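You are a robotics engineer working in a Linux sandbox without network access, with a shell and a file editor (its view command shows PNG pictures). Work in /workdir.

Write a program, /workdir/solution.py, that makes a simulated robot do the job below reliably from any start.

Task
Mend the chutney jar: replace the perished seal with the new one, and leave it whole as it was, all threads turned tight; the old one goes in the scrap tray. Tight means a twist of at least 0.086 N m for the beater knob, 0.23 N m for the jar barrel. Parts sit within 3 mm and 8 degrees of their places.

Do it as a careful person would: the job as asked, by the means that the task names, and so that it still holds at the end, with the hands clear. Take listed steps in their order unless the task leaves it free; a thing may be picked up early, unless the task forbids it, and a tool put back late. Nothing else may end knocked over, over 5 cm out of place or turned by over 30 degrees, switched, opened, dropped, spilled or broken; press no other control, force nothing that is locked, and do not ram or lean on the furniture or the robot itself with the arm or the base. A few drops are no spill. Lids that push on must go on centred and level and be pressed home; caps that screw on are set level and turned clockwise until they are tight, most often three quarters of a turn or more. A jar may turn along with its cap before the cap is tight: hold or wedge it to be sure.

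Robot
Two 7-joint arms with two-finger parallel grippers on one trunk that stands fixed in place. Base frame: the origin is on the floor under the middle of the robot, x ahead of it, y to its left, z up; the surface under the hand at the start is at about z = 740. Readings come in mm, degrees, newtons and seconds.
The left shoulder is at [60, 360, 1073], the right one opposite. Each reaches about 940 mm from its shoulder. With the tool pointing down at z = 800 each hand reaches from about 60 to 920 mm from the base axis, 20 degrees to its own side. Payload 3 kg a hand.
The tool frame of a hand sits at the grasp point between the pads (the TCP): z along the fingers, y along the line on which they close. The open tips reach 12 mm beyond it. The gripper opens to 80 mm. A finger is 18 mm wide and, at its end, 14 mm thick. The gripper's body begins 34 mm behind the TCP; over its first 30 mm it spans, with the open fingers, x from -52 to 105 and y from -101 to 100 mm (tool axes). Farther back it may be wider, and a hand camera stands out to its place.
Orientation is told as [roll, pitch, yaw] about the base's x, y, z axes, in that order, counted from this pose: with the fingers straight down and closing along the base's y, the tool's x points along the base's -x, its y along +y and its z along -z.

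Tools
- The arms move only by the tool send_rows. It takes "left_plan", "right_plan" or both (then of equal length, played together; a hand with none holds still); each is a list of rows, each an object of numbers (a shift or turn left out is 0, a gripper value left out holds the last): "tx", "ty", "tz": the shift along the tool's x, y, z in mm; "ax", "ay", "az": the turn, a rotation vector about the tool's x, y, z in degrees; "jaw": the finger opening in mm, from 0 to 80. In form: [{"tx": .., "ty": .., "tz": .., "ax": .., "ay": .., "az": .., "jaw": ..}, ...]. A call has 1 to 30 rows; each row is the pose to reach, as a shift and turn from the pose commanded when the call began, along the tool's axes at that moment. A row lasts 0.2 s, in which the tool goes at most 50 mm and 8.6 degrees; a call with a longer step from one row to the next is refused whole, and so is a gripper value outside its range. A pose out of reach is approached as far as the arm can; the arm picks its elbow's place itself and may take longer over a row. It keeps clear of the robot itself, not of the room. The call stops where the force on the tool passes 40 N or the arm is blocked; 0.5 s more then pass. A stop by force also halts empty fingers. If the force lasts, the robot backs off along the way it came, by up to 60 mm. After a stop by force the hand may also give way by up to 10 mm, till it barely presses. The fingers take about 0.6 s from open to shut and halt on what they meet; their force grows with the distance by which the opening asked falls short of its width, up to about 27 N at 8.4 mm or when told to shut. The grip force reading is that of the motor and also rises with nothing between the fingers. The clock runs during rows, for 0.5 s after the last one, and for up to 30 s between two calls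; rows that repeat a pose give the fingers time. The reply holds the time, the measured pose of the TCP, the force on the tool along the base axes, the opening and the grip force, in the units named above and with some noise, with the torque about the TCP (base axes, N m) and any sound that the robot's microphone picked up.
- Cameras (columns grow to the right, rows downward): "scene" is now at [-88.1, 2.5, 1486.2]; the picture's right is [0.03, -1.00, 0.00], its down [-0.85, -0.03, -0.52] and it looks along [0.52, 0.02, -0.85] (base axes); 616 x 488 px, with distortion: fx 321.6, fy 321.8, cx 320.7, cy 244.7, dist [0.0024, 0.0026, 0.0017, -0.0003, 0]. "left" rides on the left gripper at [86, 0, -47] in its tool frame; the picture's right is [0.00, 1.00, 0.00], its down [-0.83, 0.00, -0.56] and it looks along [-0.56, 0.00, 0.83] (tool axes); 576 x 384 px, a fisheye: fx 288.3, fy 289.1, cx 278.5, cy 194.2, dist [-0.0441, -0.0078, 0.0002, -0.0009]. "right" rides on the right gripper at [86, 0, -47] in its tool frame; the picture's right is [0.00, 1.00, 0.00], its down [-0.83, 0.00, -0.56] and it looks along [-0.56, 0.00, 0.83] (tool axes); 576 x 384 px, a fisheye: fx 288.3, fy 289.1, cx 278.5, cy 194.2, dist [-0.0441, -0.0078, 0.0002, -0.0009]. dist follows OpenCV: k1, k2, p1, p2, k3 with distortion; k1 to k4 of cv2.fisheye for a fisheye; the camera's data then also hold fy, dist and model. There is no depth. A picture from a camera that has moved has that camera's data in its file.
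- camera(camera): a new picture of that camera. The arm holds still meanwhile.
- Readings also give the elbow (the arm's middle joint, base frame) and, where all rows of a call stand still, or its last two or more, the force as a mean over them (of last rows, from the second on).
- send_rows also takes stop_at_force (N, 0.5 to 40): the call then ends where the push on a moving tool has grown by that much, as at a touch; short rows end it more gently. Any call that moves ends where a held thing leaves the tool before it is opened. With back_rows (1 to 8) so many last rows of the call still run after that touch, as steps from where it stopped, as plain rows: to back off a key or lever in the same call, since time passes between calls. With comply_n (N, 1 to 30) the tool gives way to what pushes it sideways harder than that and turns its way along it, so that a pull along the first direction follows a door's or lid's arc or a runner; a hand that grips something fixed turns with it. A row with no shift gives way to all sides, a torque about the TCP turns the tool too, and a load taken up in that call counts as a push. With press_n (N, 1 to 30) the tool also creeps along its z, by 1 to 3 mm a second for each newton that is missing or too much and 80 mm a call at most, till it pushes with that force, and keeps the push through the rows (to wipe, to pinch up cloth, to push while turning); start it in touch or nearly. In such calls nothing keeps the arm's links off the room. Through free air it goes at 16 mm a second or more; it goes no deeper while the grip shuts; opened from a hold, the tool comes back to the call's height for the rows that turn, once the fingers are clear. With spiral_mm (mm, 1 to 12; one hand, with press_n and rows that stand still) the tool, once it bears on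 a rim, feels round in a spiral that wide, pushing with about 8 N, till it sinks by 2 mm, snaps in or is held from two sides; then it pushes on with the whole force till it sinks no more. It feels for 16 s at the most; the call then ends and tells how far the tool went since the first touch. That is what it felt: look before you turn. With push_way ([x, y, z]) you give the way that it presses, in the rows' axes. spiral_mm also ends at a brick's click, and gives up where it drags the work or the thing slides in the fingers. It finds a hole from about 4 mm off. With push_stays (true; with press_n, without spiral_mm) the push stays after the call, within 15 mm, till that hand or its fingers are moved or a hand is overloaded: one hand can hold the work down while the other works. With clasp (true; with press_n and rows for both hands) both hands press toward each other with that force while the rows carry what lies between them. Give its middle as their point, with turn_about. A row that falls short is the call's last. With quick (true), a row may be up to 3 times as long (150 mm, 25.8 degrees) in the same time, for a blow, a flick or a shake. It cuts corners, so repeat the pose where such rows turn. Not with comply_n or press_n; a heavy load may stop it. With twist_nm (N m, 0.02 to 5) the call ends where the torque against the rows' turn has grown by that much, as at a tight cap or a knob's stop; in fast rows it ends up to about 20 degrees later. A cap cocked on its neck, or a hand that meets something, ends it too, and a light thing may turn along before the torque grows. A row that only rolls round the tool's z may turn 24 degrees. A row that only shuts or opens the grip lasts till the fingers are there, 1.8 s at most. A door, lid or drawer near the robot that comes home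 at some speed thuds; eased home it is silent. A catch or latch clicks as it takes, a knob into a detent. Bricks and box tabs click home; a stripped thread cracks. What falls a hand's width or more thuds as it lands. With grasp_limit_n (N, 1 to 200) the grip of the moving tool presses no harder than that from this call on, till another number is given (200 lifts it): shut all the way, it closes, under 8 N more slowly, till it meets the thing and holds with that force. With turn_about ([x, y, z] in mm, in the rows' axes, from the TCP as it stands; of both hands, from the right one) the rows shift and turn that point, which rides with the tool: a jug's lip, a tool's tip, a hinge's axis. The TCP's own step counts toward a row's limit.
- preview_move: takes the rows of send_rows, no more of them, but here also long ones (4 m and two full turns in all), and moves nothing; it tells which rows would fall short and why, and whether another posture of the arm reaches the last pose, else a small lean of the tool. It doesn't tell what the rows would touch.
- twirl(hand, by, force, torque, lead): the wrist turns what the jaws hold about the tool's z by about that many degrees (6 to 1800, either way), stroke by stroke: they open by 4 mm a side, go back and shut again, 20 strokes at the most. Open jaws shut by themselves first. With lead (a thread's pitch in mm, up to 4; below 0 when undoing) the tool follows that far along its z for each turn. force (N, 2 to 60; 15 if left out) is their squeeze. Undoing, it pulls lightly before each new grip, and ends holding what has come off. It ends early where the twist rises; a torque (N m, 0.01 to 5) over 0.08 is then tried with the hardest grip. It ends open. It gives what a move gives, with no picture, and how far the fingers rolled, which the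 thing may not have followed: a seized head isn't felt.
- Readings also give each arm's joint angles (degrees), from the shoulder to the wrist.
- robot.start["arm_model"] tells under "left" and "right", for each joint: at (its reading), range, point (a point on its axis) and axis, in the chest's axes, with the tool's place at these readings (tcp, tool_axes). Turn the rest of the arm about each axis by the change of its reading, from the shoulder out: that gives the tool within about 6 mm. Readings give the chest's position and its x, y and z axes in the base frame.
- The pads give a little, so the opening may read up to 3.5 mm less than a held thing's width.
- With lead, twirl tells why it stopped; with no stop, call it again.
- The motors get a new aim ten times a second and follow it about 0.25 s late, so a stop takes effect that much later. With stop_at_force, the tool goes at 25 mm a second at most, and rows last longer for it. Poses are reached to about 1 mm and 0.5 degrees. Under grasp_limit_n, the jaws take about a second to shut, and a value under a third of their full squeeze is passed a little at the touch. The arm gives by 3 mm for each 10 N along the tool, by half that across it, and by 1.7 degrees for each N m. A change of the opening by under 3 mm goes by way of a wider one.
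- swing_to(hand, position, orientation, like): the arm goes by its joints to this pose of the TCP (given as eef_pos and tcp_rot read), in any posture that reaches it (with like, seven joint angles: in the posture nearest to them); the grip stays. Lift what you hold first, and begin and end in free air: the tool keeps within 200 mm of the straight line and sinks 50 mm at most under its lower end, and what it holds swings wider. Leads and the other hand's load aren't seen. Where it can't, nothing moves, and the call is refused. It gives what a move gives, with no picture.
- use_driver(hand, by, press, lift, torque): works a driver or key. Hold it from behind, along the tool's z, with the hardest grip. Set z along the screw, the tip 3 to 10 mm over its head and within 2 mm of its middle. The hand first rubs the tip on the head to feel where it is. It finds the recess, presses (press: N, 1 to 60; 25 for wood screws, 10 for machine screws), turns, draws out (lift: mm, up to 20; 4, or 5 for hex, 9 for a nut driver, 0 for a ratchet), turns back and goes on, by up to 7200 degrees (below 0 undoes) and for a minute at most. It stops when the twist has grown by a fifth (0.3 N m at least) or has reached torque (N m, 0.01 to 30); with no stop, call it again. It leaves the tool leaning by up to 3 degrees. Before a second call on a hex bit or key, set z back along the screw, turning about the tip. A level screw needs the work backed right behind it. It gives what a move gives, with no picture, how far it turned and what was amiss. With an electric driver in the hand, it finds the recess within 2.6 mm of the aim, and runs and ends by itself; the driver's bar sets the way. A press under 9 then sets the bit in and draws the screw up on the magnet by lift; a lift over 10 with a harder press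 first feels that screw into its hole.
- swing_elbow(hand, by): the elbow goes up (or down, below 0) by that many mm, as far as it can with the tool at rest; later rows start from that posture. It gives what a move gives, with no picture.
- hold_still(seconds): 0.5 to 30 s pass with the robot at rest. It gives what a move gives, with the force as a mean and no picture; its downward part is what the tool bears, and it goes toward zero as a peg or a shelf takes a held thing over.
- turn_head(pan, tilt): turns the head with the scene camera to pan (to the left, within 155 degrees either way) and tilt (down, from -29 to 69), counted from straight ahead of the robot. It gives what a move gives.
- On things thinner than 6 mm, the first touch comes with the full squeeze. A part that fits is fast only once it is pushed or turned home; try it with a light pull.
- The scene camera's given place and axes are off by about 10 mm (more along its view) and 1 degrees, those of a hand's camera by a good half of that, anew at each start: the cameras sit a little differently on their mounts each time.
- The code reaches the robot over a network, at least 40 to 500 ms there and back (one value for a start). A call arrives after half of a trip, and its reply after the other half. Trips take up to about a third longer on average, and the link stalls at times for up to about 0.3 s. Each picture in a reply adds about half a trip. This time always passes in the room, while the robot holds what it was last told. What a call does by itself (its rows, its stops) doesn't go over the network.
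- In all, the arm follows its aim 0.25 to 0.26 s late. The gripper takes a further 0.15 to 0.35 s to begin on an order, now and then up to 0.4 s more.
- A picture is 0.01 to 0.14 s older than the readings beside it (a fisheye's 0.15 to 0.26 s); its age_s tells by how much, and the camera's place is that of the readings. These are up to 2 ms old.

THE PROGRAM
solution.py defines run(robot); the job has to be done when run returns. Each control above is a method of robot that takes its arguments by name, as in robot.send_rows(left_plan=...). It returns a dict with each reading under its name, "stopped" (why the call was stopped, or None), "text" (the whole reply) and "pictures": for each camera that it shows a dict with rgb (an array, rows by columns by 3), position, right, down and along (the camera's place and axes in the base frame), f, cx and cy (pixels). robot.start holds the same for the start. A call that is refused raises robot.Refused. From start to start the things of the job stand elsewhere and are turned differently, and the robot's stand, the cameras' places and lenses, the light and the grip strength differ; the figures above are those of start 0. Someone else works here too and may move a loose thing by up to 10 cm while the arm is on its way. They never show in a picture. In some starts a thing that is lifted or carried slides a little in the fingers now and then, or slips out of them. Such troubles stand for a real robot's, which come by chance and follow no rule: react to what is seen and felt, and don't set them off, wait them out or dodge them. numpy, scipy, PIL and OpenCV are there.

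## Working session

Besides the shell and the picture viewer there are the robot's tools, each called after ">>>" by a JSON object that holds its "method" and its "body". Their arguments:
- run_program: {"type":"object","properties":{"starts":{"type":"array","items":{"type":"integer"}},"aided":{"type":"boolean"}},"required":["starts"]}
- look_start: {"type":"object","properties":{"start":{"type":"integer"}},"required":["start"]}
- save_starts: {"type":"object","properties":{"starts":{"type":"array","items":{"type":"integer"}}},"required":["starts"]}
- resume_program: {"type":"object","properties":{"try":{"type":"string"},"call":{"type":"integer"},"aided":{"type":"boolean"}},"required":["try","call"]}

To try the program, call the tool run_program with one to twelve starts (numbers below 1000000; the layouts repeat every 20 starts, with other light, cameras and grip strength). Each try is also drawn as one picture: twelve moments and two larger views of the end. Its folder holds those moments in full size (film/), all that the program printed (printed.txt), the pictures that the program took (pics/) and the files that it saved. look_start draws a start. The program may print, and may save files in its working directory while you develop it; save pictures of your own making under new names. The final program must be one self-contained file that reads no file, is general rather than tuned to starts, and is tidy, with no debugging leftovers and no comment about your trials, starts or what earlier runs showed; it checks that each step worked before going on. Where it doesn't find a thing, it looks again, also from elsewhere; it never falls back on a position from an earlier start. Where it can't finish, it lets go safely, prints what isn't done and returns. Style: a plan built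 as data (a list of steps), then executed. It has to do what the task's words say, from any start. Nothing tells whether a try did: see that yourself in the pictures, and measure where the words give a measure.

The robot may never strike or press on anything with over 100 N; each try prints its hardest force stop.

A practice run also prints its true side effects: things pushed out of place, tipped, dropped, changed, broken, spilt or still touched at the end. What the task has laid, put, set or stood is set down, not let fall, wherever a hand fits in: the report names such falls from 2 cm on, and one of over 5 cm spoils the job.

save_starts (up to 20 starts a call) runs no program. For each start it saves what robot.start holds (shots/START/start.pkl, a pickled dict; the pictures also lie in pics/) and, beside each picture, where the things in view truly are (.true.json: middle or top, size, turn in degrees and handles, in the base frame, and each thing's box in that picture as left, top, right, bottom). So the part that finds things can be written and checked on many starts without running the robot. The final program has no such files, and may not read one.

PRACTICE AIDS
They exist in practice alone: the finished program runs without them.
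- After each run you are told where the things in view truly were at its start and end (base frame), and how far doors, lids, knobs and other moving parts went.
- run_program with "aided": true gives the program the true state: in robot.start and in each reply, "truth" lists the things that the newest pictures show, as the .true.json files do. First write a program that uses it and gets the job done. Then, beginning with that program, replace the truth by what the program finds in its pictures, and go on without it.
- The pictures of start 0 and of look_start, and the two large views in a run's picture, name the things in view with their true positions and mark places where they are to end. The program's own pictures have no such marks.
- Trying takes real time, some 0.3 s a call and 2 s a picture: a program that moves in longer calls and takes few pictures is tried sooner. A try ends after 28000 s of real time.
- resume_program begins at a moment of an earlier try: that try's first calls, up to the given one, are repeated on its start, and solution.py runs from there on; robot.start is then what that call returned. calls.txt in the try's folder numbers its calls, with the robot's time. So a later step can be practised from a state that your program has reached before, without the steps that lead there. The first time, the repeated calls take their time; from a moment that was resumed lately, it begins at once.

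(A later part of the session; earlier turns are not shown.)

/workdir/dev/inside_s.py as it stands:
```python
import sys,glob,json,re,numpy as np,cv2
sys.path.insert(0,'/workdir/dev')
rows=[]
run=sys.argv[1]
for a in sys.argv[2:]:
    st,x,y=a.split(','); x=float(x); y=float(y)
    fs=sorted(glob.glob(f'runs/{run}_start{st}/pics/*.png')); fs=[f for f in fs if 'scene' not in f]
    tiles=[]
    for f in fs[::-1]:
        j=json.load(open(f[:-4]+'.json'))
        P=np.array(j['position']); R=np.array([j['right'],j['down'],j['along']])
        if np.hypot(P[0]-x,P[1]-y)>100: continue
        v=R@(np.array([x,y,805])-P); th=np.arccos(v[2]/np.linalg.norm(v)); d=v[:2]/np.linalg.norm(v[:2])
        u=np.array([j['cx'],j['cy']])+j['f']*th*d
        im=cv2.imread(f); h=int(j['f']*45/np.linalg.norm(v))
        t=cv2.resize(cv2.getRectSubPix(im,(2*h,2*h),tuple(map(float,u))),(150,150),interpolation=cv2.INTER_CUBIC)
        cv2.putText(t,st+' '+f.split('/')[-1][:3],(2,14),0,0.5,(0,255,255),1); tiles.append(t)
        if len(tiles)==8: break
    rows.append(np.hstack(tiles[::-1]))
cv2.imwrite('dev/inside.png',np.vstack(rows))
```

View /workdir/dev/inside.png

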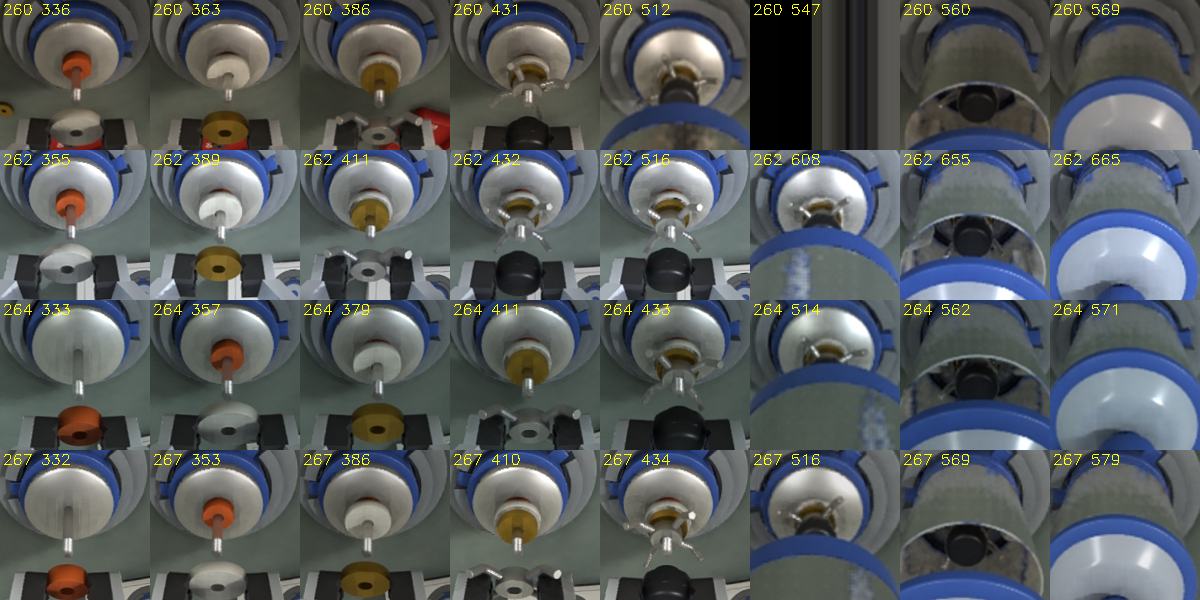

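>>> {"method": "run_program", "body": {"starts": [265,270,271,272,273,274,275,276,277,278,279,280], "aided": false}}

```text
start 265: the program ran to its end; ended at 1029 s after 570 calls; force stops 0; side effects: none; picture: runs/057_start265/film.png
truly, at the start (base frame, mm): jar holder middle [641.0, -42.0, 754.0], turned -89.0 degrees; jar foot middle [636.0, -42.0, 790.0], turned -89.0 degrees; new seal middle [638.0, 229.0, 760.0], turned -114.0 degrees; jar barrel middle [641.0, -42.0, 822.0], turned -89.0 degrees; chutney jar lid middle [641.0, -42.0, 879.0], turned -89.0 degrees; scrap top [648.0, -307.0, 744.0], turned -87.0 degrees; spares board middle [638.0, 229.0, 751.0], turned -114.0 degrees; chutney jar leaflet middle [840.0, 234.0, 873.0], turned -85.0 degrees; scrap tray middle [648.0, -307.0, 751.0], turned -87.0 degrees
truly, at the end (base frame, mm): jar holder middle [641.0, -42.0, 754.0], turned -88.0 degrees; jar foot middle [636.0, -44.0, 790.0], turned -89.0 degrees; new seal middle [641.0, -43.0, 792.0], turned -116.0 degrees; nylon washer middle [641.0, -43.0, 800.0], turned -91.0 degrees; thrust washer middle [641.0, -43.0, 806.0], turned -151.0 degrees; wire beater middle [641.0, -43.0, 815.0], turned -87.0 degrees; beater knob middle [641.0, -43.0, 826.0], turned 125.0 degrees; jar barrel middle [641.0, -43.0, 822.0], turned -85.0 degrees; chutney jar lid middle [641.0, -43.0, 879.0], turned 158.0 degrees; perished seal middle [645.0, -307.0, 748.0], turned -59.0 degrees; scrap top [648.0, -307.0, 744.0], turned -87.0 degrees; scrap tray middle [648.0, -307.0, 751.0], turned -87.0 degrees
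survey
calibrate
pull off the lid
unscrew the barrel
unscrew the knob
lift off the beater
lift off the thrust washer
lift off the nylon washer
scrap the perished seal
slide on the new seal
slide on the nylon washer
slide on the thrust washer
  the thrust washer stops 3 mm off its place
  the thrust washer slipped out of the right hand
slide on the beater
screw on the knob
screw on the barrel
press on the lid
clear off
The jar is mended.

start 270: the program ran to its end; ended at 875 s after 495 calls; force stops 0; side effects: none; picture: runs/057_start270/film.png
truly, at the start (base frame, mm): jar holder middle [612.0, 9.0, 754.0], turned -116.0 degrees; jar foot middle [608.0, 11.0, 790.0], turned -116.0 degrees; new seal middle [634.0, 332.0, 760.0], turned -87.0 degrees; jar barrel middle [612.0, 9.0, 822.0], turned -116.0 degrees; chutney jar lid middle [612.0, 9.0, 879.0], turned -116.0 degrees; scrap top [697.0, -212.0, 744.0], turned -111.0 degrees; scrap tray middle [697.0, -212.0, 751.0], turned -111.0 degrees; spares board middle [634.0, 332.0, 751.0], turned -87.0 degrees; chutney jar leaflet middle [945.0, 307.0, 873.0], turned -79.0 degrees
truly, at the end (base frame, mm): jar holder middle [612.0, 9.0, 754.0], turned -116.0 degrees; jar foot middle [608.0, 11.0, 790.0], turned -118.0 degrees; new seal middle [612.0, 8.0, 792.0], turned -92.0 degrees; nylon washer middle [612.0, 8.0, 800.0], turned -88.0 degrees; thrust washer middle [612.0, 8.0, 806.0], turned -117.0 degrees; wire beater middle [612.0, 8.0, 815.0], turned -115.0 degrees; beater knob middle [612.0, 9.0, 826.0], turned 93.0 degrees; jar barrel middle [612.0, 9.0, 822.0], turned -111.0 degrees; chutney jar lid middle [612.0, 9.0, 879.0], turned 129.0 degrees; perished seal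 middle [692.0, -215.0, 748.0], turned -115.0 degrees; scrap top [697.0, -212.0, 744.0], turned -111.0 degrees; scrap tray middle [697.0, -212.0, 751.0], turned -111.0 degrees
survey
calibrate
pull off the lid
unscrew the barrel
unscrew the knob
lift off the beater
lift off the thrust washer
lift off the nylon washer
scrap the perished seal
slide on the new seal
slide on the nylon washer
slide on the thrust washer
slide on the beater
screw on the knob
screw on the barrel
press on the lid
clear off
The jar is mended.

start 271: the program ran to its end; ended at 798 s after 498 calls; force stops 0; side effects: none; picture: runs/057_start271/film.png
truly, at the start (base frame, mm): jar holder middle [662.0, -18.0, 754.0], turned -122.0 degrees; jar foot middle [658.0, -16.0, 790.0], turned -122.0 degrees; new seal middle [691.0, 230.0, 760.0], turned -74.0 degrees; jar barrel middle [662.0, -18.0, 822.0], turned -122.0 degrees; chutney jar lid middle [662.0, -18.0, 879.0], turned -122.0 degrees; scrap top [668.0, -289.0, 744.0], turned -87.0 degrees; spares board middle [691.0, 230.0, 751.0], turned -74.0 degrees; scrap tray middle [668.0, -289.0, 751.0], turned -87.0 degrees; chutney jar leaflet middle [926.0, 181.0, 873.0], turned -84.0 degrees
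truly, at the end (base frame, mm): jar holder middle [662.0, -19.0, 754.0], turned -122.0 degrees; jar foot middle [658.0, -16.0, 790.0], turned -124.0 degrees; new seal middle [662.0, -19.0, 792.0], turned -77.0 degrees; nylon washer middle [662.0, -19.0, 800.0], turned -127.0 degrees; thrust washer middle [662.0, -19.0, 806.0], turned -127.0 degrees; wire beater middle [662.0, -19.0, 815.0], turned -130.0 degrees; beater knob middle [662.0, -19.0, 826.0], turned 87.0 degrees; jar barrel middle [662.0, -19.0, 822.0], turned -119.0 degrees; chutney jar lid middle [662.0, -19.0, 879.0], turned 122.0 degrees; perished seal middle [670.0, -290.0, 748.0], turned -94.0 degrees; scrap top [668.0, -289.0, 744.0], turned -87.0 degrees; scrap tray middle [668.0, -289.0, 751.0], turned -87.0 degrees
survey
calibrate
pull off the lid
unscrew the barrel
unscrew the knob
lift off the beater
lift off the thrust washer
lift off the nylon washer
scrap the perished seal
slide on the new seal
slide on the nylon washer
slide on the thrust washer
slide on the beater
screw on the knob
screw on the barrel
press on the lid
clear off
The jar is mended.

start 272: the program ran to its end; ended at 1007 s after 533 calls; force stops 0; side effects: none; picture: runs/057_start272/film.png
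truly, at the start (base frame, mm): jar holder middle [621.0, 117.0, 754.0], turned -79.0 degrees; jar foot middle [616.0, 116.0, 790.0], turned -79.0 degrees; new seal middle [669.0, 302.0, 760.0], turned -76.0 degrees; jar barrel middle [621.0, 117.0, 822.0], turned -79.0 degrees; chutney jar lid middle [621.0, 117.0, 879.0], turned -79.0 degrees; scrap top [629.0, -68.0, 744.0], turned -163.0 degrees; spares board middle [669.0, 302.0, 751.0], turned -76.0 degrees; scrap tray middle [629.0, -68.0, 751.0], turned -163.0 degrees
truly, at the end (base frame, mm): jar holder middle [621.0, 117.0, 754.0], turned -79.0 degrees; jar foot middle [616.0, 116.0, 790.0], turned -81.0 degrees; new seal middle [620.0, 118.0, 792.0], turned -78.0 degrees; nylon washer middle [620.0, 117.0, 800.0], turned -81.0 degrees; thrust washer middle [620.0, 117.0, 806.0], turned -81.0 degrees; wire beater middle [621.0, 118.0, 815.0], turned -78.0 degrees; beater knob middle [621.0, 117.0, 826.0], turned 178.0 degrees; jar barrel middle [621.0, 117.0, 822.0], turned -88.0 degrees; chutney jar lid middle [621.0, 117.0, 879.0], turned 156.0 degrees; perished seal middle [628.0, -69.0, 748.0], turned -80.0 degrees; scrap top [629.0, -68.0, 744.0], turned -163.0 degrees
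survey
calibrate
pull off the lid
unscrew the barrel
unscrew the knob
lift off the beater
lift off the thrust washer
lift off the nylon washer
scrap the perished seal
slide on the new seal
slide on the nylon washer
slide on the thrust washer
slide on the beater
screw on the knob
screw on the barrel
press on the lid
clear off
The jar is mended.

start 273: the program ran to its end; ended at 964 s after 588 calls; force stops 0; side effects: none; picture: runs/057_start273/film.png
truly, at the start (base frame, mm): jar holder middle [412.0, 97.0, 754.0], turned -132.0 degrees; jar foot middle [408.0, 100.0, 790.0], turned -132.0 degrees; new seal middle [523.0, 405.0, 760.0], turned -103.0 degrees; jar barrel middle [412.0, 97.0, 822.0], turned -132.0 degrees; chutney jar lid middle [412.0, 97.0, 879.0], turned -132.0 degrees; scrap top [566.0, -132.0, 744.0], turned -92.0 degrees; chutney jar leaflet middle [794.0, 309.0, 873.0], turned -95.0 degrees; spares board middle [523.0, 405.0, 751.0], turned -103.0 degrees; scrap tray middle [566.0, -132.0, 751.0], turned -92.0 degrees
truly, at the end (base frame, mm): jar holder middle [412.0, 97.0, 754.0], turned -132.0 degrees; jar foot middle [409.0, 100.0, 790.0], turned -134.0 degrees; new seal middle [412.0, 97.0, 792.0], turned -102.0 degrees; nylon washer middle [412.0, 97.0, 800.0], turned 171.0 degrees; thrust washer middle [412.0, 97.0, 806.0], turned -130.0 degrees; wire beater middle [412.0, 97.0, 815.0], turned 138.0 degrees; beater knob middle [412.0, 97.0, 826.0], turned 49.0 degrees; jar barrel middle [412.0, 97.0, 822.0], turned -155.0 degrees; chutney jar lid middle [412.0, 97.0, 879.0], turned 117.0 degrees; perished seal middle [565.0, -131.0, 748.0], turned -130.0 degrees; scrap top [566.0, -132.0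, 744.0], turned -92.0 degrees; spares board middle [523.0, 405.0, 751.0], turned -103.0 degrees; scrap tray middle [566.0, -132.0, 751.0], turned -92.0 degrees
survey
calibrate
pull off the lid
unscrew the barrel
unscrew the knob
lift off the beater
lift off the thrust washer
lift off the nylon washer
scrap the perished seal
slide on the new seal
slide on the nylon washer
  the nylon washer slipped out of the right hand
slide on the thrust washer
slide on the beater
screw on the knob
screw on the barrel
press on the lid
clear off
The jar is mended.

start 274: the program ran to its end; ended at 968 s after 637 calls; force stops 0; side effects: none; picture: runs/057_start274/film.png
truly, at the start (base frame, mm): jar holder middle [566.0, -35.0, 754.0], turned -105.0 degrees; jar foot middle [561.0, -34.0, 790.0], turned -105.0 degrees; new seal middle [559.0, 240.0, 760.0], turned -105.0 degrees; jar barrel middle [566.0, -35.0, 822.0], turned -105.0 degrees; chutney jar lid middle [566.0, -35.0, 879.0], turned -105.0 degrees; scrap top [505.0, -314.0, 744.0], turned -65.0 degrees; chutney jar leaflet middle [781.0, 213.0, 873.0], turned -83.0 degrees; spares board middle [559.0, 240.0, 751.0], turned -105.0 degrees; scrap tray middle [505.0, -314.0, 751.0], turned -65.0 degrees
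truly, at the end (base frame, mm): jar holder middle [566.0, -35.0, 754.0], turned -104.0 degrees; jar foot middle [561.0, -34.0, 790.0], turned -106.0 degrees; new seal middle [566.0, -36.0, 792.0], turned -103.0 degrees; nylon washer middle [566.0, -36.0, 800.0], turned -103.0 degrees; thrust washer middle [566.0, -36.0, 806.0], turned -107.0 degrees; wire beater middle [566.0, -36.0, 815.0], turned -105.0 degrees; beater knob middle [566.0, -36.0, 826.0], turned 106.0 degrees; jar barrel middle [566.0, -36.0, 822.0], turned -102.0 degrees; chutney jar lid middle [566.0, -36.0, 879.0], turned 146.0 degrees; perished seal middle [501.0, -316.0, 748.0], turned -105.0 degrees; scrap top [505.0, -314.0, 744.0], turned -65.0 degrees; scrap tray middle [505.0, -314.0, 751.0], turned -65.0 degrees
survey
calibrate
pull off the lid
unscrew the barrel
unscrew the knob
lift off the beater
lift off the thrust washer
lift off the nylon washer
scrap the perished seal
slide on the new seal
  the new seal does not go into its place
slide on the nylon washer
slide on the thrust washer
slide on the beater
screw on the knob
screw on the barrel
press on the lid
clear off
The jar is mended.

start 275: the program ran to its end; ended at 981 s after 561 calls; force stops 0; side effects: none; picture: runs/057_start275/film.png
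truly, at the start (base frame, mm): jar holder middle [473.0, -5.0, 754.0], turned -150.0 degrees; jar foot middle [471.0, -1.0, 790.0], turned -150.0 degrees; new seal middle [605.0, 246.0, 760.0], turned -111.0 degrees; jar barrel middle [473.0, -5.0, 822.0], turned -150.0 degrees; chutney jar lid middle [473.0, -5.0, 879.0], turned -150.0 degrees; scrap top [592.0, -270.0, 744.0], turned -81.0 degrees; spares board middle [605.0, 246.0, 751.0], turned -111.0 degrees; chutney jar leaflet middle [843.0, 122.0, 873.0], turned -76.0 degrees; scrap tray middle [592.0, -270.0, 751.0], turned -81.0 degrees
truly, at the end (base frame, mm): jar holder middle [473.0, -5.0, 754.0], turned -150.0 degrees; jar foot middle [471.0, -1.0, 790.0], turned -151.0 degrees; new seal middle [474.0, -4.0, 792.0], turned -115.0 degrees; nylon washer middle [473.0, -4.0, 800.0], turned -150.0 degrees; thrust washer middle [473.0, -4.0, 806.0], turned -150.0 degrees; wire beater middle [474.0, -5.0, 815.0], turned -150.0 degrees; beater knob middle [474.0, -5.0, 826.0], turned 50.0 degrees; jar barrel middle [474.0, -5.0, 822.0], turned -154.0 degrees; chutney jar lid middle [474.0, -5.0, 879.0], turned 101.0 degrees; perished seal middle [593.0, -271.0, 748.0], turned -118.0 degrees; scrap top [592.0, -270.0, 744.0], turned -81.0 degrees; scrap tray middle [592.0, -270.0, 751.0], turned -81.0 degrees
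survey
calibrate
pull off the lid
unscrew the barrel
unscrew the knob
lift off the beater
lift off the thrust washer
lift off the nylon washer
scrap the perished seal
slide on the new seal
slide on the nylon washer
slide on the thrust washer
slide on the beater
screw on the knob
screw on the barrel
press on the lid
clear off
The jar is mended.

start 276: the program ran to its end; ended at 868 s after 517 calls; force stops 0; side effects: none; picture: runs/057_start276/film.png
truly, at the start (base frame, mm): jar holder middle [597.0, -4.0, 754.0], turned -108.0 degrees; jar foot middle [593.0, -2.0, 790.0], turned -108.0 degrees; new seal middle [544.0, 301.0, 760.0], turned -67.0 degrees; jar barrel middle [597.0, -4.0, 822.0], turned -108.0 degrees; chutney jar lid middle [597.0, -4.0, 879.0], turned -108.0 degrees; scrap top [570.0, -265.0, 744.0], turned -96.0 degrees; scrap tray middle [570.0, -265.0, 751.0], turned -96.0 degrees; chutney jar leaflet middle [859.0, 238.0, 873.0], turned -72.0 degrees; spares board middle [544.0, 301.0, 751.0], turned -67.0 degrees
truly, at the end (base frame, mm): jar holder middle [597.0, -3.0, 754.0], turned -107.0 degrees; jar foot middle [593.0, -2.0, 790.0], turned -109.0 degrees; new seal middle [597.0, -4.0, 792.0], turned -68.0 degrees; nylon washer middle [597.0, -4.0, 800.0], turned -107.0 degrees; thrust washer middle [597.0, -4.0, 806.0], turned -107.0 degrees; wire beater middle [597.0, -4.0, 815.0], turned -107.0 degrees; beater knob middle [598.0, -4.0, 826.0], turned 94.0 degrees; jar barrel middle [598.0, -4.0, 822.0], turned -106.0 degrees; chutney jar lid middle [598.0, -4.0, 879.0], turned 138.0 degrees; perished seal middle [569.0, -265.0, 748.0], turned -101.0 degrees; scrap top [570.0, -265.0, 744.0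], turned -96.0 degrees; scrap tray middle [570.0, -265.0, 751.0], turned -96.0 degrees
survey
calibrate
pull off the lid
unscrew the barrel
unscrew the knob
lift off the beater
lift off the thrust washer
lift off the nylon washer
scrap the perished seal
slide on the new seal
slide on the nylon washer
slide on the thrust washer
slide on the beater
screw on the knob
screw on the barrel
press on the lid
clear off
The jar is mended.

start 277: the program ran to its end; ended at 871 s after 566 calls; force stops 0; side effects: none; picture: runs/057_start277/film.png
truly, at the start (base frame, mm): jar holder middle [694.0, 79.0, 754.0], turned -127.0 degrees; jar foot middle [690.0, 82.0, 790.0], turned -127.0 degrees; new seal middle [682.0, 358.0, 760.0], turned -91.0 degrees; jar barrel middle [694.0, 79.0, 822.0], turned -127.0 degrees; chutney jar lid middle [694.0, 79.0, 879.0], turned -127.0 degrees; scrap top [691.0, -195.0, 744.0], turned -109.0 degrees; scrap tray middle [691.0, -195.0, 751.0], turned -109.0 degrees; spares board middle [682.0, 358.0, 751.0], turned -91.0 degrees; chutney jar leaflet middle [945.0, 230.0, 873.0], turned -94.0 degrees
truly, at the end (base frame, mm): jar holder middle [694.0, 79.0, 754.0], turned -128.0 degrees; jar foot middle [690.0, 82.0, 790.0], turned -130.0 degrees; jar barrel middle [693.0, 79.0, 822.0], turned 34.0 degrees; chutney jar lid middle [693.0, 79.0, 879.0], turned -14.0 degrees; perished seal middle [689.0, -195.0, 748.0], turned -126.0 degrees; scrap top [691.0, -195.0, 744.0], turned -109.0 degrees
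survey
calibrate
pull off the lid
unscrew the barrel
unscrew the knob
lift off the beater
lift off the thrust washer
lift off the nylon washer
scrap the perished seal
slide on the new seal
slide on the nylon washer
slide on the thrust washer
slide on the beater
screw on the knob
screw on the barrel
press on the lid
clear off
The jar is mended.

start 278: the program ran to its end; ended at 925 s after 515 calls; force stops 0; side effects: none; picture: runs/057_start278/film.png
truly, at the start (base frame, mm): jar holder middle [601.0, -31.0, 754.0], turned -119.0 degrees; jar foot middle [597.0, -29.0, 790.0], turned -119.0 degrees; new seal middle [701.0, 305.0, 760.0], turned -80.0 degrees; jar barrel middle [601.0, -31.0, 822.0], turned -119.0 degrees; chutney jar lid middle [601.0, -31.0, 879.0], turned -119.0 degrees; scrap top [642.0, -244.0, 744.0], turned -110.0 degrees; scrap tray middle [642.0, -244.0, 751.0], turned -110.0 degrees; spares board middle [701.0, 305.0, 751.0], turned -80.0 degrees
truly, at the end (base frame, mm): jar holder middle [601.0, -31.0, 754.0], turned -119.0 degrees; jar foot middle [597.0, -28.0, 790.0], turned -121.0 degrees; new seal middle [600.0, -31.0, 792.0], turned -83.0 degrees; nylon washer middle [601.0, -31.0, 800.0], turned -116.0 degrees; thrust washer middle [601.0, -31.0, 806.0], turned -116.0 degrees; wire beater middle [601.0, -31.0, 815.0], turned -116.0 degrees; beater knob middle [601.0, -31.0, 826.0], turned 92.0 degrees; jar barrel middle [601.0, -31.0, 822.0], turned -117.0 degrees; chutney jar lid middle [601.0, -31.0, 879.0], turned 133.0 degrees; perished seal middle [641.0, -242.0, 748.0], turned -113.0 degrees; scrap top [642.0, -244.0, 744.0], turned -110.0 degrees; scrap tray middle [642.0, -244.0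, 751.0], turned -110.0 degrees
survey
calibrate
pull off the lid
unscrew the barrel
unscrew the knob
lift off the beater
lift off the thrust washer
lift off the nylon washer
scrap the perished seal
slide on the new seal
slide on the nylon washer
slide on the thrust washer
slide on the beater
screw on the knob
screw on the barrel
press on the lid
clear off
The jar is mended.

start 279: the program ran to its end; ended at 1023 s after 585 calls; force stops 0; side effects: none; picture: runs/057_start279/film.png
truly, at the start (base frame, mm): jar holder middle [547.0, -3.0, 754.0], turned -34.0 degrees; jar foot middle [544.0, -7.0, 790.0], turned -34.0 degrees; new seal middle [547.0, 221.0, 760.0], turned -87.0 degrees; jar barrel middle [547.0, -3.0, 822.0], turned -34.0 degrees; chutney jar lid middle [547.0, -3.0, 879.0], turned -34.0 degrees; scrap top [613.0, -286.0, 744.0], turned -114.0 degrees; spares board middle [547.0, 221.0, 751.0], turned -87.0 degrees; scrap tray middle [613.0, -286.0, 751.0], turned -114.0 degrees; chutney jar leaflet middle [841.0, 210.0, 873.0], turned -94.0 degrees
truly, at the end (base frame, mm): jar holder middle [546.0, -3.0, 754.0], turned -35.0 degrees; jar foot middle [544.0, -7.0, 790.0], turned -37.0 degrees; new seal middle [547.0, -3.0, 792.0], turned -93.0 degrees; jar barrel middle [546.0, -3.0, 822.0], turned -40.0 degrees; chutney jar lid middle [546.0, -3.0, 879.0], turned -148.0 degrees; perished seal middle [614.0, -283.0, 748.0], turned -12.0 degrees; scrap top [613.0, -286.0, 744.0], turned -114.0 degrees; scrap tray middle [613.0, -286.0, 751.0], turned -114.0 degrees
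survey
calibrate
pull off the lid
unscrew the barrel
unscrew the knob
lift off the beater
lift off the thrust washer
lift off the nylon washer
  the nylon washer slipped out of the right hand
scrap the perished seal
  the perished seal slipped out of the right hand
slide on the new seal
slide on the nylon washer
slide on the thrust washer
slide on the beater
screw on the knob
screw on the barrel
press on the lid
clear off
The jar is mended.

start 280: the program ran to its end; ended at 862 s after 528 calls; force stops 0; side effects: none; picture: runs/057_start280/film.png
truly, at the start (base frame, mm): jar holder middle [465.0, -62.0, 754.0], turned -64.0 degrees; jar foot middle [460.0, -64.0, 790.0], turned -64.0 degrees; new seal middle [555.0, 230.0, 760.0], turned -116.0 degrees; jar barrel middle [465.0, -62.0, 822.0], turned -64.0 degrees; chutney jar lid middle [465.0, -62.0, 879.0], turned -64.0 degrees; scrap top [646.0, -68.0, 744.0], turned -49.0 degrees; spares board middle [555.0, 230.0, 751.0], turned -116.0 degrees; chutney jar leaflet middle [834.0, 222.0, 873.0], turned -91.0 degrees; scrap tray middle [646.0, -68.0, 751.0], turned -49.0 degrees
truly, at the end (base frame, mm): jar holder middle [465.0, -62.0, 754.0], turned -64.0 degrees; jar foot middle [461.0, -64.0, 790.0], turned -65.0 degrees; jar barrel middle [465.0, -62.0, 822.0], turned -62.0 degrees; chutney jar lid middle [465.0, -62.0, 879.0], turned -173.0 degrees; perished seal middle [644.0, -68.0, 748.0], turned -61.0 degrees; scrap top [646.0, -68.0, 744.0], turned -49.0 degrees
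survey
calibrate
pull off the lid
unscrew the barrel
unscrew the knob
lift off the beater
lift off the thrust washer
lift off the nylon washer
scrap the perished seal
slide on the new seal
slide on the nylon washer
slide on the thrust washer
slide on the beater
screw on the knob
screw on the barrel
press on the lid
clear off
The jar is mended.
```

```bash
cd /workdir; for d in runs/057_*; do echo "$d: $(grep -E '^  |Not done|mended' $d/printed.txt | tr '\n' '|' | cut -c1-260)"; done
```

```text
runs/057_start265:   the thrust washer stops 3 mm off its place|  the thrust washer slipped out of the right hand|The jar is mended.|
runs/057_start270: The jar is mended.|
runs/057_start271: The jar is mended.|
runs/057_start272: The jar is mended.|
runs/057_start273:   the nylon washer slipped out of the right hand|The jar is mended.|
runs/057_start274:   the new seal does not go into its place|The jar is mended.|
runs/057_start275: The jar is mended.|
runs/057_start276: The jar is mended.|
runs/057_start277: The jar is mended.|
runs/057_start278: The jar is mended.|
runs/057_start279:   the nylon washer slipped out of the right hand|  the perished seal slipped out of the right hand|The jar is mended.|
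runs/057_start280: The jar is mended.|
```

```bash
cd /workdir; python3 dev/inside_s.py 057 277,694,79 279,546,-3 280,465,-62 274,566,-36
```

```text
(no output)
```

View /workdir/dev/inside.png

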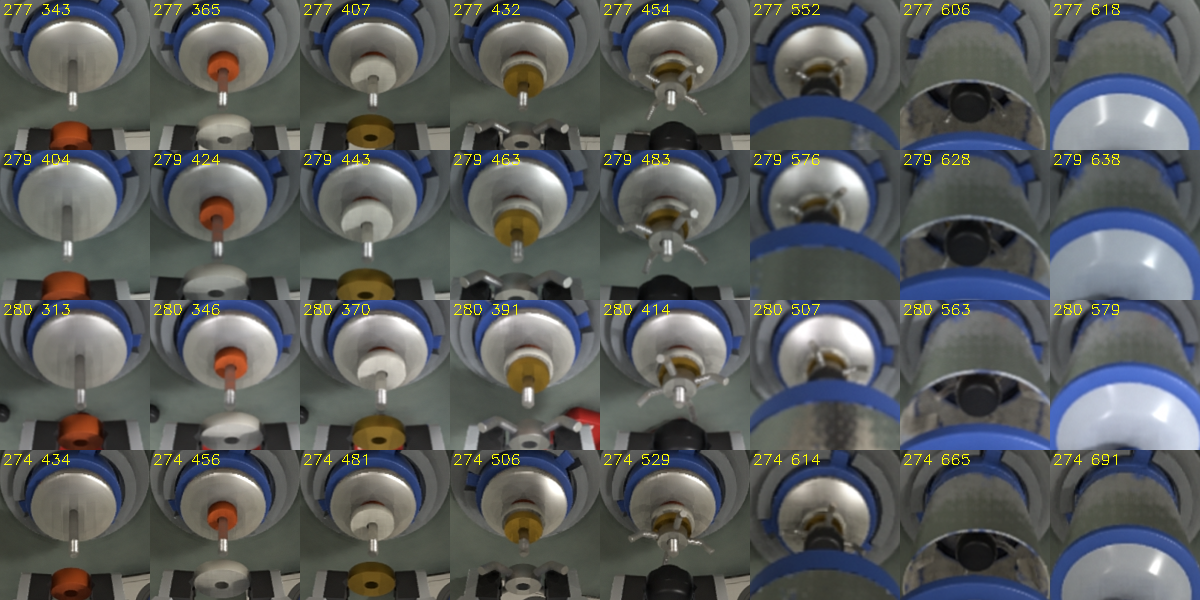

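View /workdir/runs/057_start279/film.png

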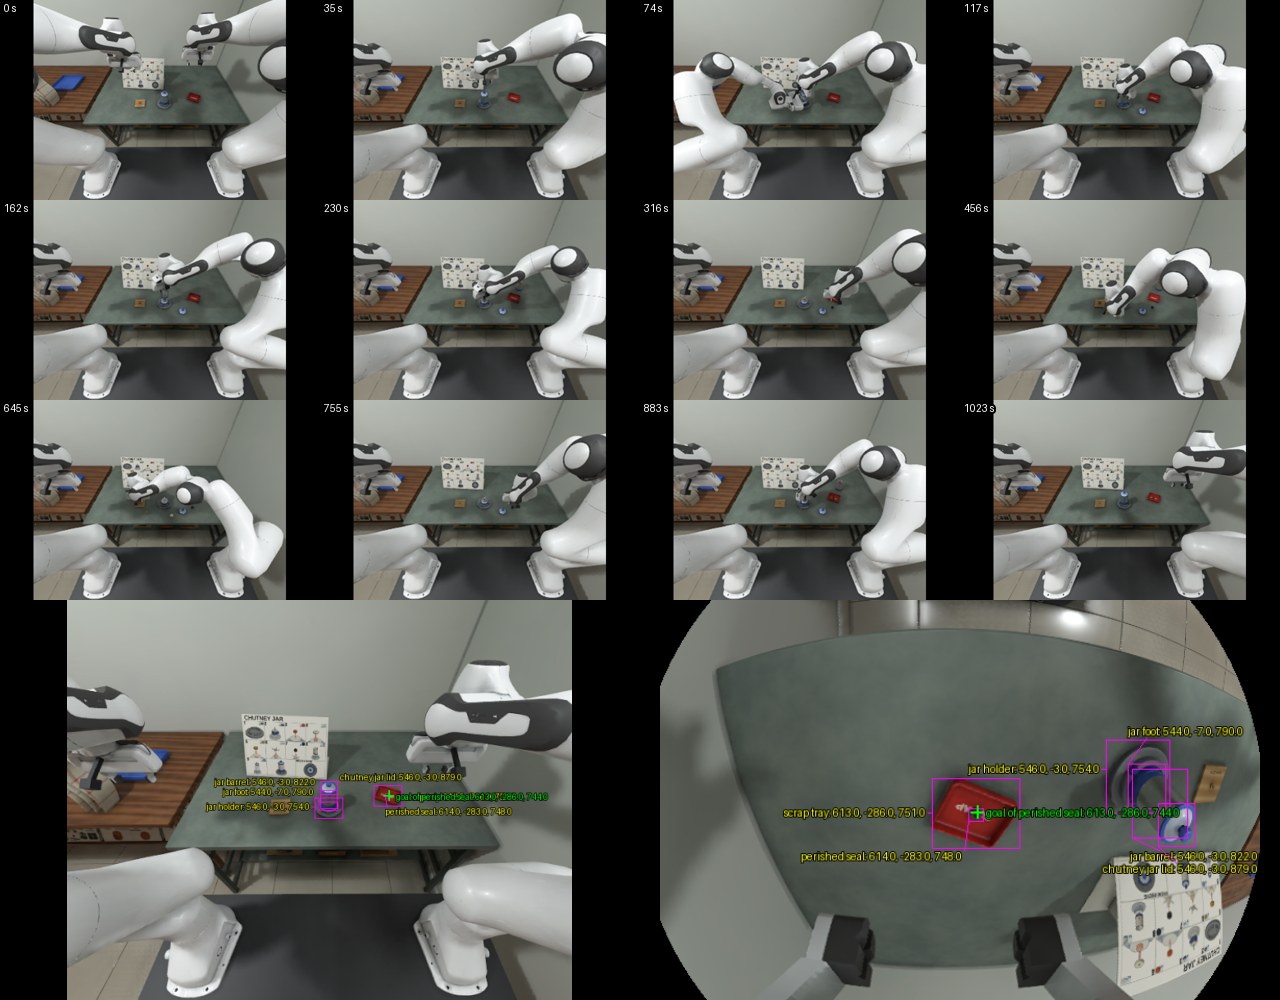

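>>> {"method": "run_program", "body": {"starts": [281,282,283,284,285,286,287,288,289,292], "aided": false}}

```text
start 281: the program ran to its end; ended at 1131 s after 702 calls; force stops 0; side effects: none; picture: runs/058_start281/film.png
truly, at the start (base frame, mm): jar holder middle [600.0, 135.0, 754.0], turned -50.0 degrees; jar foot middle [596.0, 132.0, 790.0], turned -50.0 degrees; new seal middle [539.0, 417.0, 760.0], turned -92.0 degrees; jar barrel middle [600.0, 135.0, 822.0], turned -50.0 degrees; chutney jar lid middle [600.0, 135.0, 879.0], turned -50.0 degrees; scrap top [579.0, -172.0, 744.0], turned -126.0 degrees; spares board middle [539.0, 417.0, 751.0], turned -92.0 degrees; chutney jar leaflet middle [830.0, 355.0, 873.0], turned -92.0 degrees; scrap tray middle [579.0, -172.0, 751.0], turned -126.0 degrees
truly, at the end (base frame, mm): jar holder middle [600.0, 135.0, 754.0], turned -50.0 degrees; jar foot middle [596.0, 132.0, 790.0], turned -52.0 degrees; new seal middle [600.0, 135.0, 792.0], turned -93.0 degrees; thrust washer middle [600.0, 135.0, 806.0], turned 12.0 degrees; wire beater middle [600.0, 135.0, 815.0], turned 120.0 degrees; beater knob middle [600.0, 135.0, 826.0], turned 146.0 degrees; jar barrel middle [600.0, 135.0, 822.0], turned -64.0 degrees; chutney jar lid middle [600.0, 135.0, 879.0], turned -175.0 degrees; perished seal middle [580.0, -169.0, 748.0], turned -54.0 degrees; scrap top [579.0, -172.0, 744.0], turned -126.0 degrees; spares board middle [539.0, 417.0, 751.0], turned -92.0 degrees; scrap tray middle [579.0, -172.0, 751.0], turned -126.0 degrees
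survey
calibrate
pull off the lid
unscrew the barrel
unscrew the knob
lift off the beater
lift off the thrust washer
  the thrust washer slipped out of the right hand
  the thrust washer slipped out of the right hand
lift off the nylon washer
scrap the perished seal
slide on the new seal
slide on the nylon washer
slide on the thrust washer
slide on the beater
  the beater slipped out of the right hand
screw on the knob
screw on the barrel
press on the lid
clear off
The jar is mended.

start 282: the program ran to its end; ended at 1046 s after 577 calls; force stops 0; side effects: none; picture: runs/058_start282/film.png
truly, at the start (base frame, mm): jar holder middle [762.0, -71.0, 754.0], turned -35.0 degrees; jar foot middle [759.0, -74.0, 790.0], turned -35.0 degrees; new seal middle [726.0, 234.0, 760.0], turned -87.0 degrees; jar barrel middle [762.0, -71.0, 822.0], turned -35.0 degrees; chutney jar lid middle [762.0, -71.0, 879.0], turned -35.0 degrees; scrap top [719.0, -288.0, 744.0], turned -85.0 degrees; spares board middle [726.0, 234.0, 751.0], turned -87.0 degrees; scrap tray middle [719.0, -288.0, 751.0], turned -85.0 degrees; chutney jar leaflet middle [989.0, 145.0, 873.0], turned -90.0 degrees
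truly, at the end (base frame, mm): jar holder middle [762.0, -71.0, 754.0], turned -39.0 degrees; jar foot middle [759.0, -74.0, 790.0], turned -41.0 degrees; new seal middle [762.0, -71.0, 792.0], turned -94.0 degrees; nylon washer middle [762.0, -71.0, 800.0], turned -40.0 degrees; beater knob middle [762.0, -71.0, 826.0], turned -177.0 degrees; jar barrel middle [762.0, -71.0, 822.0], turned -27.0 degrees; chutney jar lid middle [762.0, -71.0, 879.0], turned -151.0 degrees; perished seal middle [717.0, -289.0, 748.0], turned -1.0 degrees; scrap top [719.0, -287.0, 744.0], turned -85.0 degrees
survey
calibrate
pull off the lid
unscrew the barrel
unscrew the knob
lift off the beater
lift off the thrust washer
lift off the nylon washer
scrap the perished seal
slide on the new seal
slide on the nylon washer
slide on the thrust washer
slide on the beater
screw on the knob
screw on the barrel
press on the lid
clear off
The jar is mended.

start 283: the program ran to its end; ended at 1017 s after 524 calls; force stops 0; side effects: none; picture: runs/058_start283/film.png
truly, at the start (base frame, mm): jar holder middle [650.0, -94.0, 754.0], turned -128.0 degrees; jar foot middle [646.0, -91.0, 790.0], turned -128.0 degrees; new seal middle [666.0, 204.0, 760.0], turned -108.0 degrees; jar barrel middle [650.0, -94.0, 822.0], turned -128.0 degrees; chutney jar lid middle [650.0, -94.0, 879.0], turned -128.0 degrees; scrap top [678.0, -320.0, 744.0], turned -79.0 degrees; scrap tray middle [678.0, -320.0, 751.0], turned -79.0 degrees; spares board middle [666.0, 204.0, 751.0], turned -108.0 degrees
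truly, at the end (base frame, mm): jar holder middle [650.0, -94.0, 754.0], turned -128.0 degrees; jar foot middle [646.0, -92.0, 790.0], turned -130.0 degrees; new seal middle [650.0, -95.0, 792.0], turned -108.0 degrees; nylon washer middle [650.0, -95.0, 800.0], turned -129.0 degrees; thrust washer middle [650.0, -95.0, 806.0], turned -129.0 degrees; wire beater middle [650.0, -95.0, 815.0], turned -126.0 degrees; beater knob middle [649.0, -95.0, 826.0], turned 83.0 degrees; jar barrel middle [649.0, -95.0, 822.0], turned -117.0 degrees; chutney jar lid middle [649.0, -95.0, 879.0], turned 121.0 degrees; perished seal middle [677.0, -320.0, 748.0], turned -97.0 degrees; scrap top [678.0, -320.0, 744.0], turned -79.0 degrees; scrap tray middle [678.0, -320.0, 751.0], turned -79.0 degrees
survey
calibrate
pull off the lid
unscrew the barrel
unscrew the knob
lift off the beater
lift off the thrust washer
lift off the nylon washer
scrap the perished seal
slide on the new seal
slide on the nylon washer
slide on the thrust washer
slide on the beater
screw on the knob
screw on the barrel
press on the lid
clear off
The jar is mended.

start 284: the program ran to its end; ended at 812 s after 510 calls; force stops 0; side effects: none; picture: runs/058_start284/film.png
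truly, at the start (base frame, mm): jar holder middle [726.0, -48.0, 754.0], turned -56.0 degrees; jar foot middle [722.0, -51.0, 790.0], turned -56.0 degrees; new seal middle [711.0, 297.0, 760.0], turned -91.0 degrees; jar barrel middle [726.0, -48.0, 822.0], turned -56.0 degrees; chutney jar lid middle [726.0, -48.0, 879.0], turned -56.0 degrees; scrap top [721.0, -268.0, 744.0], turned -118.0 degrees; spares board middle [711.0, 297.0, 751.0], turned -91.0 degrees
truly, at the end (base frame, mm): jar holder middle [725.0, -48.0, 754.0], turned -54.0 degrees; jar foot middle [722.0, -51.0, 790.0], turned -56.0 degrees; new seal middle [725.0, -48.0, 792.0], turned -92.0 degrees; jar barrel middle [726.0, -48.0, 822.0], turned -43.0 degrees; chutney jar lid middle [726.0, -48.0, 879.0], turned -172.0 degrees; perished seal middle [720.0, -267.0, 748.0], turned -54.0 degrees; scrap top [721.0, -268.0, 744.0], turned -118.0 degrees
survey
calibrate
pull off the lid
unscrew the barrel
unscrew the knob
lift off the beater
lift off the thrust washer
lift off the nylon washer
scrap the perished seal
slide on the new seal
slide on the nylon washer
slide on the thrust washer
slide on the beater
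screw on the knob
screw on the barrel
press on the lid
clear off
The jar is mended.

start 285: the program ran to its end; ended at 837 s after 545 calls; force stops 0; side effects: none; picture: runs/058_start285/film.png
truly, at the start (base frame, mm): jar holder middle [641.0, -42.0, 754.0], turned -89.0 degrees; jar foot middle [636.0, -42.0, 790.0], turned -89.0 degrees; new seal middle [638.0, 230.0, 760.0], turned -114.0 degrees; jar barrel middle [641.0, -42.0, 822.0], turned -89.0 degrees; chutney jar lid middle [641.0, -42.0, 879.0], turned -89.0 degrees; scrap top [649.0, -307.0, 744.0], turned -87.0 degrees; spares board middle [638.0, 230.0, 751.0], turned -114.0 degrees; scrap tray middle [649.0, -307.0, 751.0], turned -87.0 degrees; chutney jar leaflet middle [840.0, 234.0, 873.0], turned -85.0 degrees
truly, at the end (base frame, mm): jar holder middle [641.0, -42.0, 754.0], turned -88.0 degrees; jar foot middle [637.0, -42.0, 790.0], turned -90.0 degrees; new seal middle [641.0, -42.0, 792.0], turned -117.0 degrees; nylon washer middle [641.0, -41.0, 800.0], turned -92.0 degrees; thrust washer middle [641.0, -41.0, 806.0], turned -92.0 degrees; wire beater middle [641.0, -41.0, 815.0], turned -86.0 degrees; beater knob middle [641.0, -42.0, 826.0], turned 116.0 degrees; jar barrel middle [641.0, -42.0, 822.0], turned -82.0 degrees; chutney jar lid middle [641.0, -42.0, 879.0], turned 158.0 degrees; perished seal middle [649.0, -307.0, 748.0], turned -59.0 degrees; scrap top [649.0, -307.0, 744.0], turned -87.0 degrees; scrap tray middle [649.0, -307.0, 751.0], turned -87.0 degrees
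survey
calibrate
pull off the lid
unscrew the barrel
unscrew the knob
lift off the beater
lift off the thrust washer
lift off the nylon washer
scrap the perished seal
slide on the new seal
slide on the nylon washer
slide on the thrust washer
slide on the beater
screw on the knob
screw on the barrel
press on the lid
clear off
The jar is mended.

start 286: the program ran to its end; ended at 857 s after 516 calls; force stops 0; side effects: none; picture: runs/058_start286/film.png
truly, at the start (base frame, mm): jar holder middle [645.0, -47.0, 754.0], turned -149.0 degrees; jar foot middle [642.0, -43.0, 790.0], turned -149.0 degrees; new seal middle [711.0, 250.0, 760.0], turned -80.0 degrees; jar barrel middle [645.0, -47.0, 822.0], turned -149.0 degrees; chutney jar lid middle [645.0, -47.0, 879.0], turned -149.0 degrees; scrap top [753.0, -303.0, 744.0], turned -84.0 degrees; scrap tray middle [753.0, -303.0, 751.0], turned -84.0 degrees; spares board middle [711.0, 250.0, 751.0], turned -80.0 degrees; chutney jar leaflet middle [948.0, 168.0, 873.0], turned -77.0 degrees
truly, at the end (base frame, mm): jar holder middle [645.0, -47.0, 754.0], turned -149.0 degrees; jar foot middle [643.0, -43.0, 790.0], turned -151.0 degrees; new seal middle [645.0, -47.0, 792.0], turned -90.0 degrees; nylon washer middle [645.0, -47.0, 800.0], turned 149.0 degrees; thrust washer middle [644.0, -47.0, 806.0], turned -152.0 degrees; wire beater middle [645.0, -47.0, 815.0], turned -160.0 degrees; beater knob middle [645.0, -47.0, 826.0], turned 7.0 degrees; jar barrel middle [645.0, -47.0, 822.0], turned -140.0 degrees; chutney jar lid middle [645.0, -47.0, 879.0], turned 99.0 degrees; perished seal middle [753.0, -304.0, 748.0], turned -148.0 degrees; scrap top [754.0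, -303.0, 744.0], turned -84.0 degrees
survey
calibrate
pull off the lid
unscrew the barrel
unscrew the knob
lift off the beater
lift off the thrust washer
lift off the nylon washer
scrap the perished seal
slide on the new seal
slide on the nylon washer
slide on the thrust washer
slide on the beater
screw on the knob
screw on the barrel
press on the lid
clear off
The jar is mended.

start 287: the program ran to its end; ended at 878 s after 545 calls; force stops 0; side effects: none; picture: runs/058_start287/film.png
truly, at the start (base frame, mm): jar holder middle [701.0, 121.0, 754.0], turned -123.0 degrees; jar foot middle [697.0, 124.0, 790.0], turned -123.0 degrees; new seal middle [716.0, 377.0, 760.0], turned -82.0 degrees; jar barrel middle [701.0, 121.0, 822.0], turned -123.0 degrees; chutney jar lid middle [701.0, 121.0, 879.0], turned -123.0 degrees; scrap top [677.0, -134.0, 744.0], turned -71.0 degrees; scrap tray middle [677.0, -134.0, 751.0], turned -71.0 degrees; spares board middle [716.0, 377.0, 751.0], turned -82.0 degrees
truly, at the end (base frame, mm): jar holder middle [700.0, 121.0, 754.0], turned -124.0 degrees; jar foot middle [697.0, 124.0, 790.0], turned -126.0 degrees; jar barrel middle [700.0, 121.0, 822.0], turned 33.0 degrees; chutney jar lid middle [700.0, 121.0, 879.0], turned -12.0 degrees; perished seal middle [673.0, -139.0, 748.0], turned -156.0 degrees; scrap top [677.0, -134.0, 744.0], turned -71.0 degrees
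survey
calibrate
pull off the lid
unscrew the barrel
unscrew the knob
lift off the beater
lift off the thrust washer
lift off the nylon washer
scrap the perished seal
slide on the new seal
slide on the nylon washer
slide on the thrust washer
slide on the beater
screw on the knob
screw on the barrel
press on the lid
clear off
The jar is mended.

start 288: the program ran to its end; ended at 908 s after 587 calls; force stops 0; side effects: none; picture: runs/058_start288/film.png
truly, at the start (base frame, mm): jar holder middle [550.0, 73.0, 754.0], turned -109.0 degrees; jar foot middle [545.0, 75.0, 790.0], turned -109.0 degrees; new seal middle [570.0, 257.0, 760.0], turned -104.0 degrees; jar barrel middle [550.0, 73.0, 822.0], turned -109.0 degrees; chutney jar lid middle [550.0, 73.0, 879.0], turned -109.0 degrees; scrap top [608.0, -317.0, 744.0], turned -72.0 degrees; spares board middle [570.0, 257.0, 751.0], turned -104.0 degrees; scrap tray middle [608.0, -317.0, 751.0], turned -72.0 degrees; chutney jar leaflet middle [779.0, 262.0, 873.0], turned -81.0 degrees
truly, at the end (base frame, mm): jar holder middle [550.0, 73.0, 754.0], turned -109.0 degrees; jar foot middle [545.0, 75.0, 790.0], turned -111.0 degrees; new seal middle [550.0, 72.0, 792.0], turned -104.0 degrees; nylon washer middle [550.0, 72.0, 800.0], turned -110.0 degrees; thrust washer middle [550.0, 72.0, 806.0], turned -110.0 degrees; wire beater middle [550.0, 73.0, 815.0], turned -106.0 degrees; beater knob middle [550.0, 73.0, 826.0], turned 88.0 degrees; jar barrel middle [550.0, 73.0, 822.0], turned -118.0 degrees; chutney jar lid middle [550.0, 73.0, 879.0], turned 133.0 degrees; perished seal middle [606.0, -319.0, 748.0], turned -148.0 degrees; scrap top [608.0, -317.0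, 744.0], turned -72.0 degrees; scrap tray middle [608.0, -317.0, 751.0], turned -72.0 degrees
survey
calibrate
pull off the lid
unscrew the barrel
unscrew the knob
lift off the beater
lift off the thrust washer
lift off the nylon washer
scrap the perished seal
  the perished seal slipped out of the right hand
slide on the new seal
slide on the nylon washer
slide on the thrust washer
slide on the beater
screw on the knob
screw on the barrel
  the fingers missed the barrel
press on the lid
clear off
The jar is mended.

start 289: the program ran to its end; ended at 874 s after 487 calls; force stops 0; side effects: none; picture: runs/058_start289/film.png
truly, at the start (base frame, mm): jar holder middle [607.0, 30.0, 754.0], turned -135.0 degrees; jar foot middle [604.0, 33.0, 790.0], turned -135.0 degrees; new seal middle [627.0, 307.0, 760.0], turned -83.0 degrees; jar barrel middle [607.0, 30.0, 822.0], turned -135.0 degrees; chutney jar lid middle [607.0, 30.0, 879.0], turned -135.0 degrees; scrap top [639.0, -260.0, 744.0], turned -65.0 degrees; scrap tray middle [639.0, -260.0, 751.0], turned -65.0 degrees; spares board middle [627.0, 307.0, 751.0], turned -83.0 degrees
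truly, at the end (base frame, mm): jar holder middle [607.0, 30.0, 754.0], turned -135.0 degrees; jar foot middle [604.0, 33.0, 790.0], turned -137.0 degrees; new seal middle [607.0, 30.0, 792.0], turned -90.0 degrees; nylon washer middle [607.0, 30.0, 800.0], turned -134.0 degrees; thrust washer middle [607.0, 30.0, 806.0], turned -134.0 degrees; wire beater middle [607.0, 30.0, 815.0], turned -134.0 degrees; beater knob middle [607.0, 30.0, 826.0], turned 64.0 degrees; jar barrel middle [607.0, 30.0, 822.0], turned -139.0 degrees; chutney jar lid middle [607.0, 30.0, 879.0], turned 108.0 degrees; perished seal middle [636.0, -261.0, 748.0], turned -104.0 degrees; scrap top [639.0, -260.0, 744.0], turned -65.0 degrees; scrap tray middle [639.0, -260.0, 751.0], turned -65.0 degrees
survey
calibrate
pull off the lid
unscrew the barrel
unscrew the knob
lift off the beater
lift off the thrust washer
lift off the nylon washer
scrap the perished seal
slide on the new seal
slide on the nylon washer
slide on the thrust washer
slide on the beater
screw on the knob
screw on the barrel
press on the lid
clear off
The jar is mended.

start 292: the program ran to its end; ended at 934 s after 593 calls; force stops 0; side effects: none; picture: runs/058_start292/film.png
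truly, at the start (base frame, mm): jar holder middle [621.0, 117.0, 754.0], turned -79.0 degrees; jar foot middle [616.0, 116.0, 790.0], turned -79.0 degrees; new seal middle [669.0, 302.0, 760.0], turned -76.0 degrees; jar barrel middle [621.0, 117.0, 822.0], turned -79.0 degrees; chutney jar lid middle [621.0, 117.0, 879.0], turned -79.0 degrees; scrap top [629.0, -68.0, 744.0], turned -163.0 degrees; spares board middle [669.0, 302.0, 751.0], turned -76.0 degrees; scrap tray middle [629.0, -68.0, 751.0], turned -163.0 degrees
truly, at the end (base frame, mm): jar holder middle [621.0, 117.0, 754.0], turned -79.0 degrees; jar foot middle [616.0, 116.0, 790.0], turned -81.0 degrees; new seal middle [621.0, 118.0, 792.0], turned -101.0 degrees; nylon washer middle [621.0, 118.0, 800.0], turned -98.0 degrees; thrust washer middle [621.0, 117.0, 806.0], turned -88.0 degrees; wire beater middle [621.0, 118.0, 815.0], turned -78.0 degrees; beater knob middle [621.0, 117.0, 826.0], turned 122.0 degrees; jar barrel middle [621.0, 117.0, 822.0], turned -85.0 degrees; chutney jar lid middle [621.0, 117.0, 879.0], turned 156.0 degrees; perished seal middle [629.0, -72.0, 748.0], turned -82.0 degrees; scrap top [629.0, -68.0, 744.0], turned -163.0 degrees
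survey
calibrate
pull off the lid
unscrew the barrel
unscrew the knob
lift off the beater
lift off the thrust washer
lift off the nylon washer
scrap the perished seal
slide on the new seal
slide on the nylon washer
slide on the thrust washer
  the thrust washer stops 2 mm off its place
slide on the beater
screw on the knob
screw on the barrel
press on the lid
clear off
The jar is mended.
```

```bash
cd /workdir; for d in runs/058_*; do echo "$d: $(grep -E '^  |Not done|mended' $d/printed.txt | tr '\n' '|' | cut -c1-260)"; done
```

```text
runs/058_start281:   the thrust washer slipped out of the right hand|  the thrust washer slipped out of the right hand|  the beater slipped out of the right hand|The jar is mended.|
runs/058_start282: The jar is mended.|
runs/058_start283: The jar is mended.|
runs/058_start284: The jar is mended.|
runs/058_start285: The jar is mended.|
runs/058_start286: The jar is mended.|
runs/058_start287: The jar is mended.|
runs/058_start288:   the perished seal slipped out of the right hand|  the fingers missed the barrel|The jar is mended.|
runs/058_start289: The jar is mended.|
runs/058_start292:   the thrust washer stops 2 mm off its place|The jar is mended.|
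```

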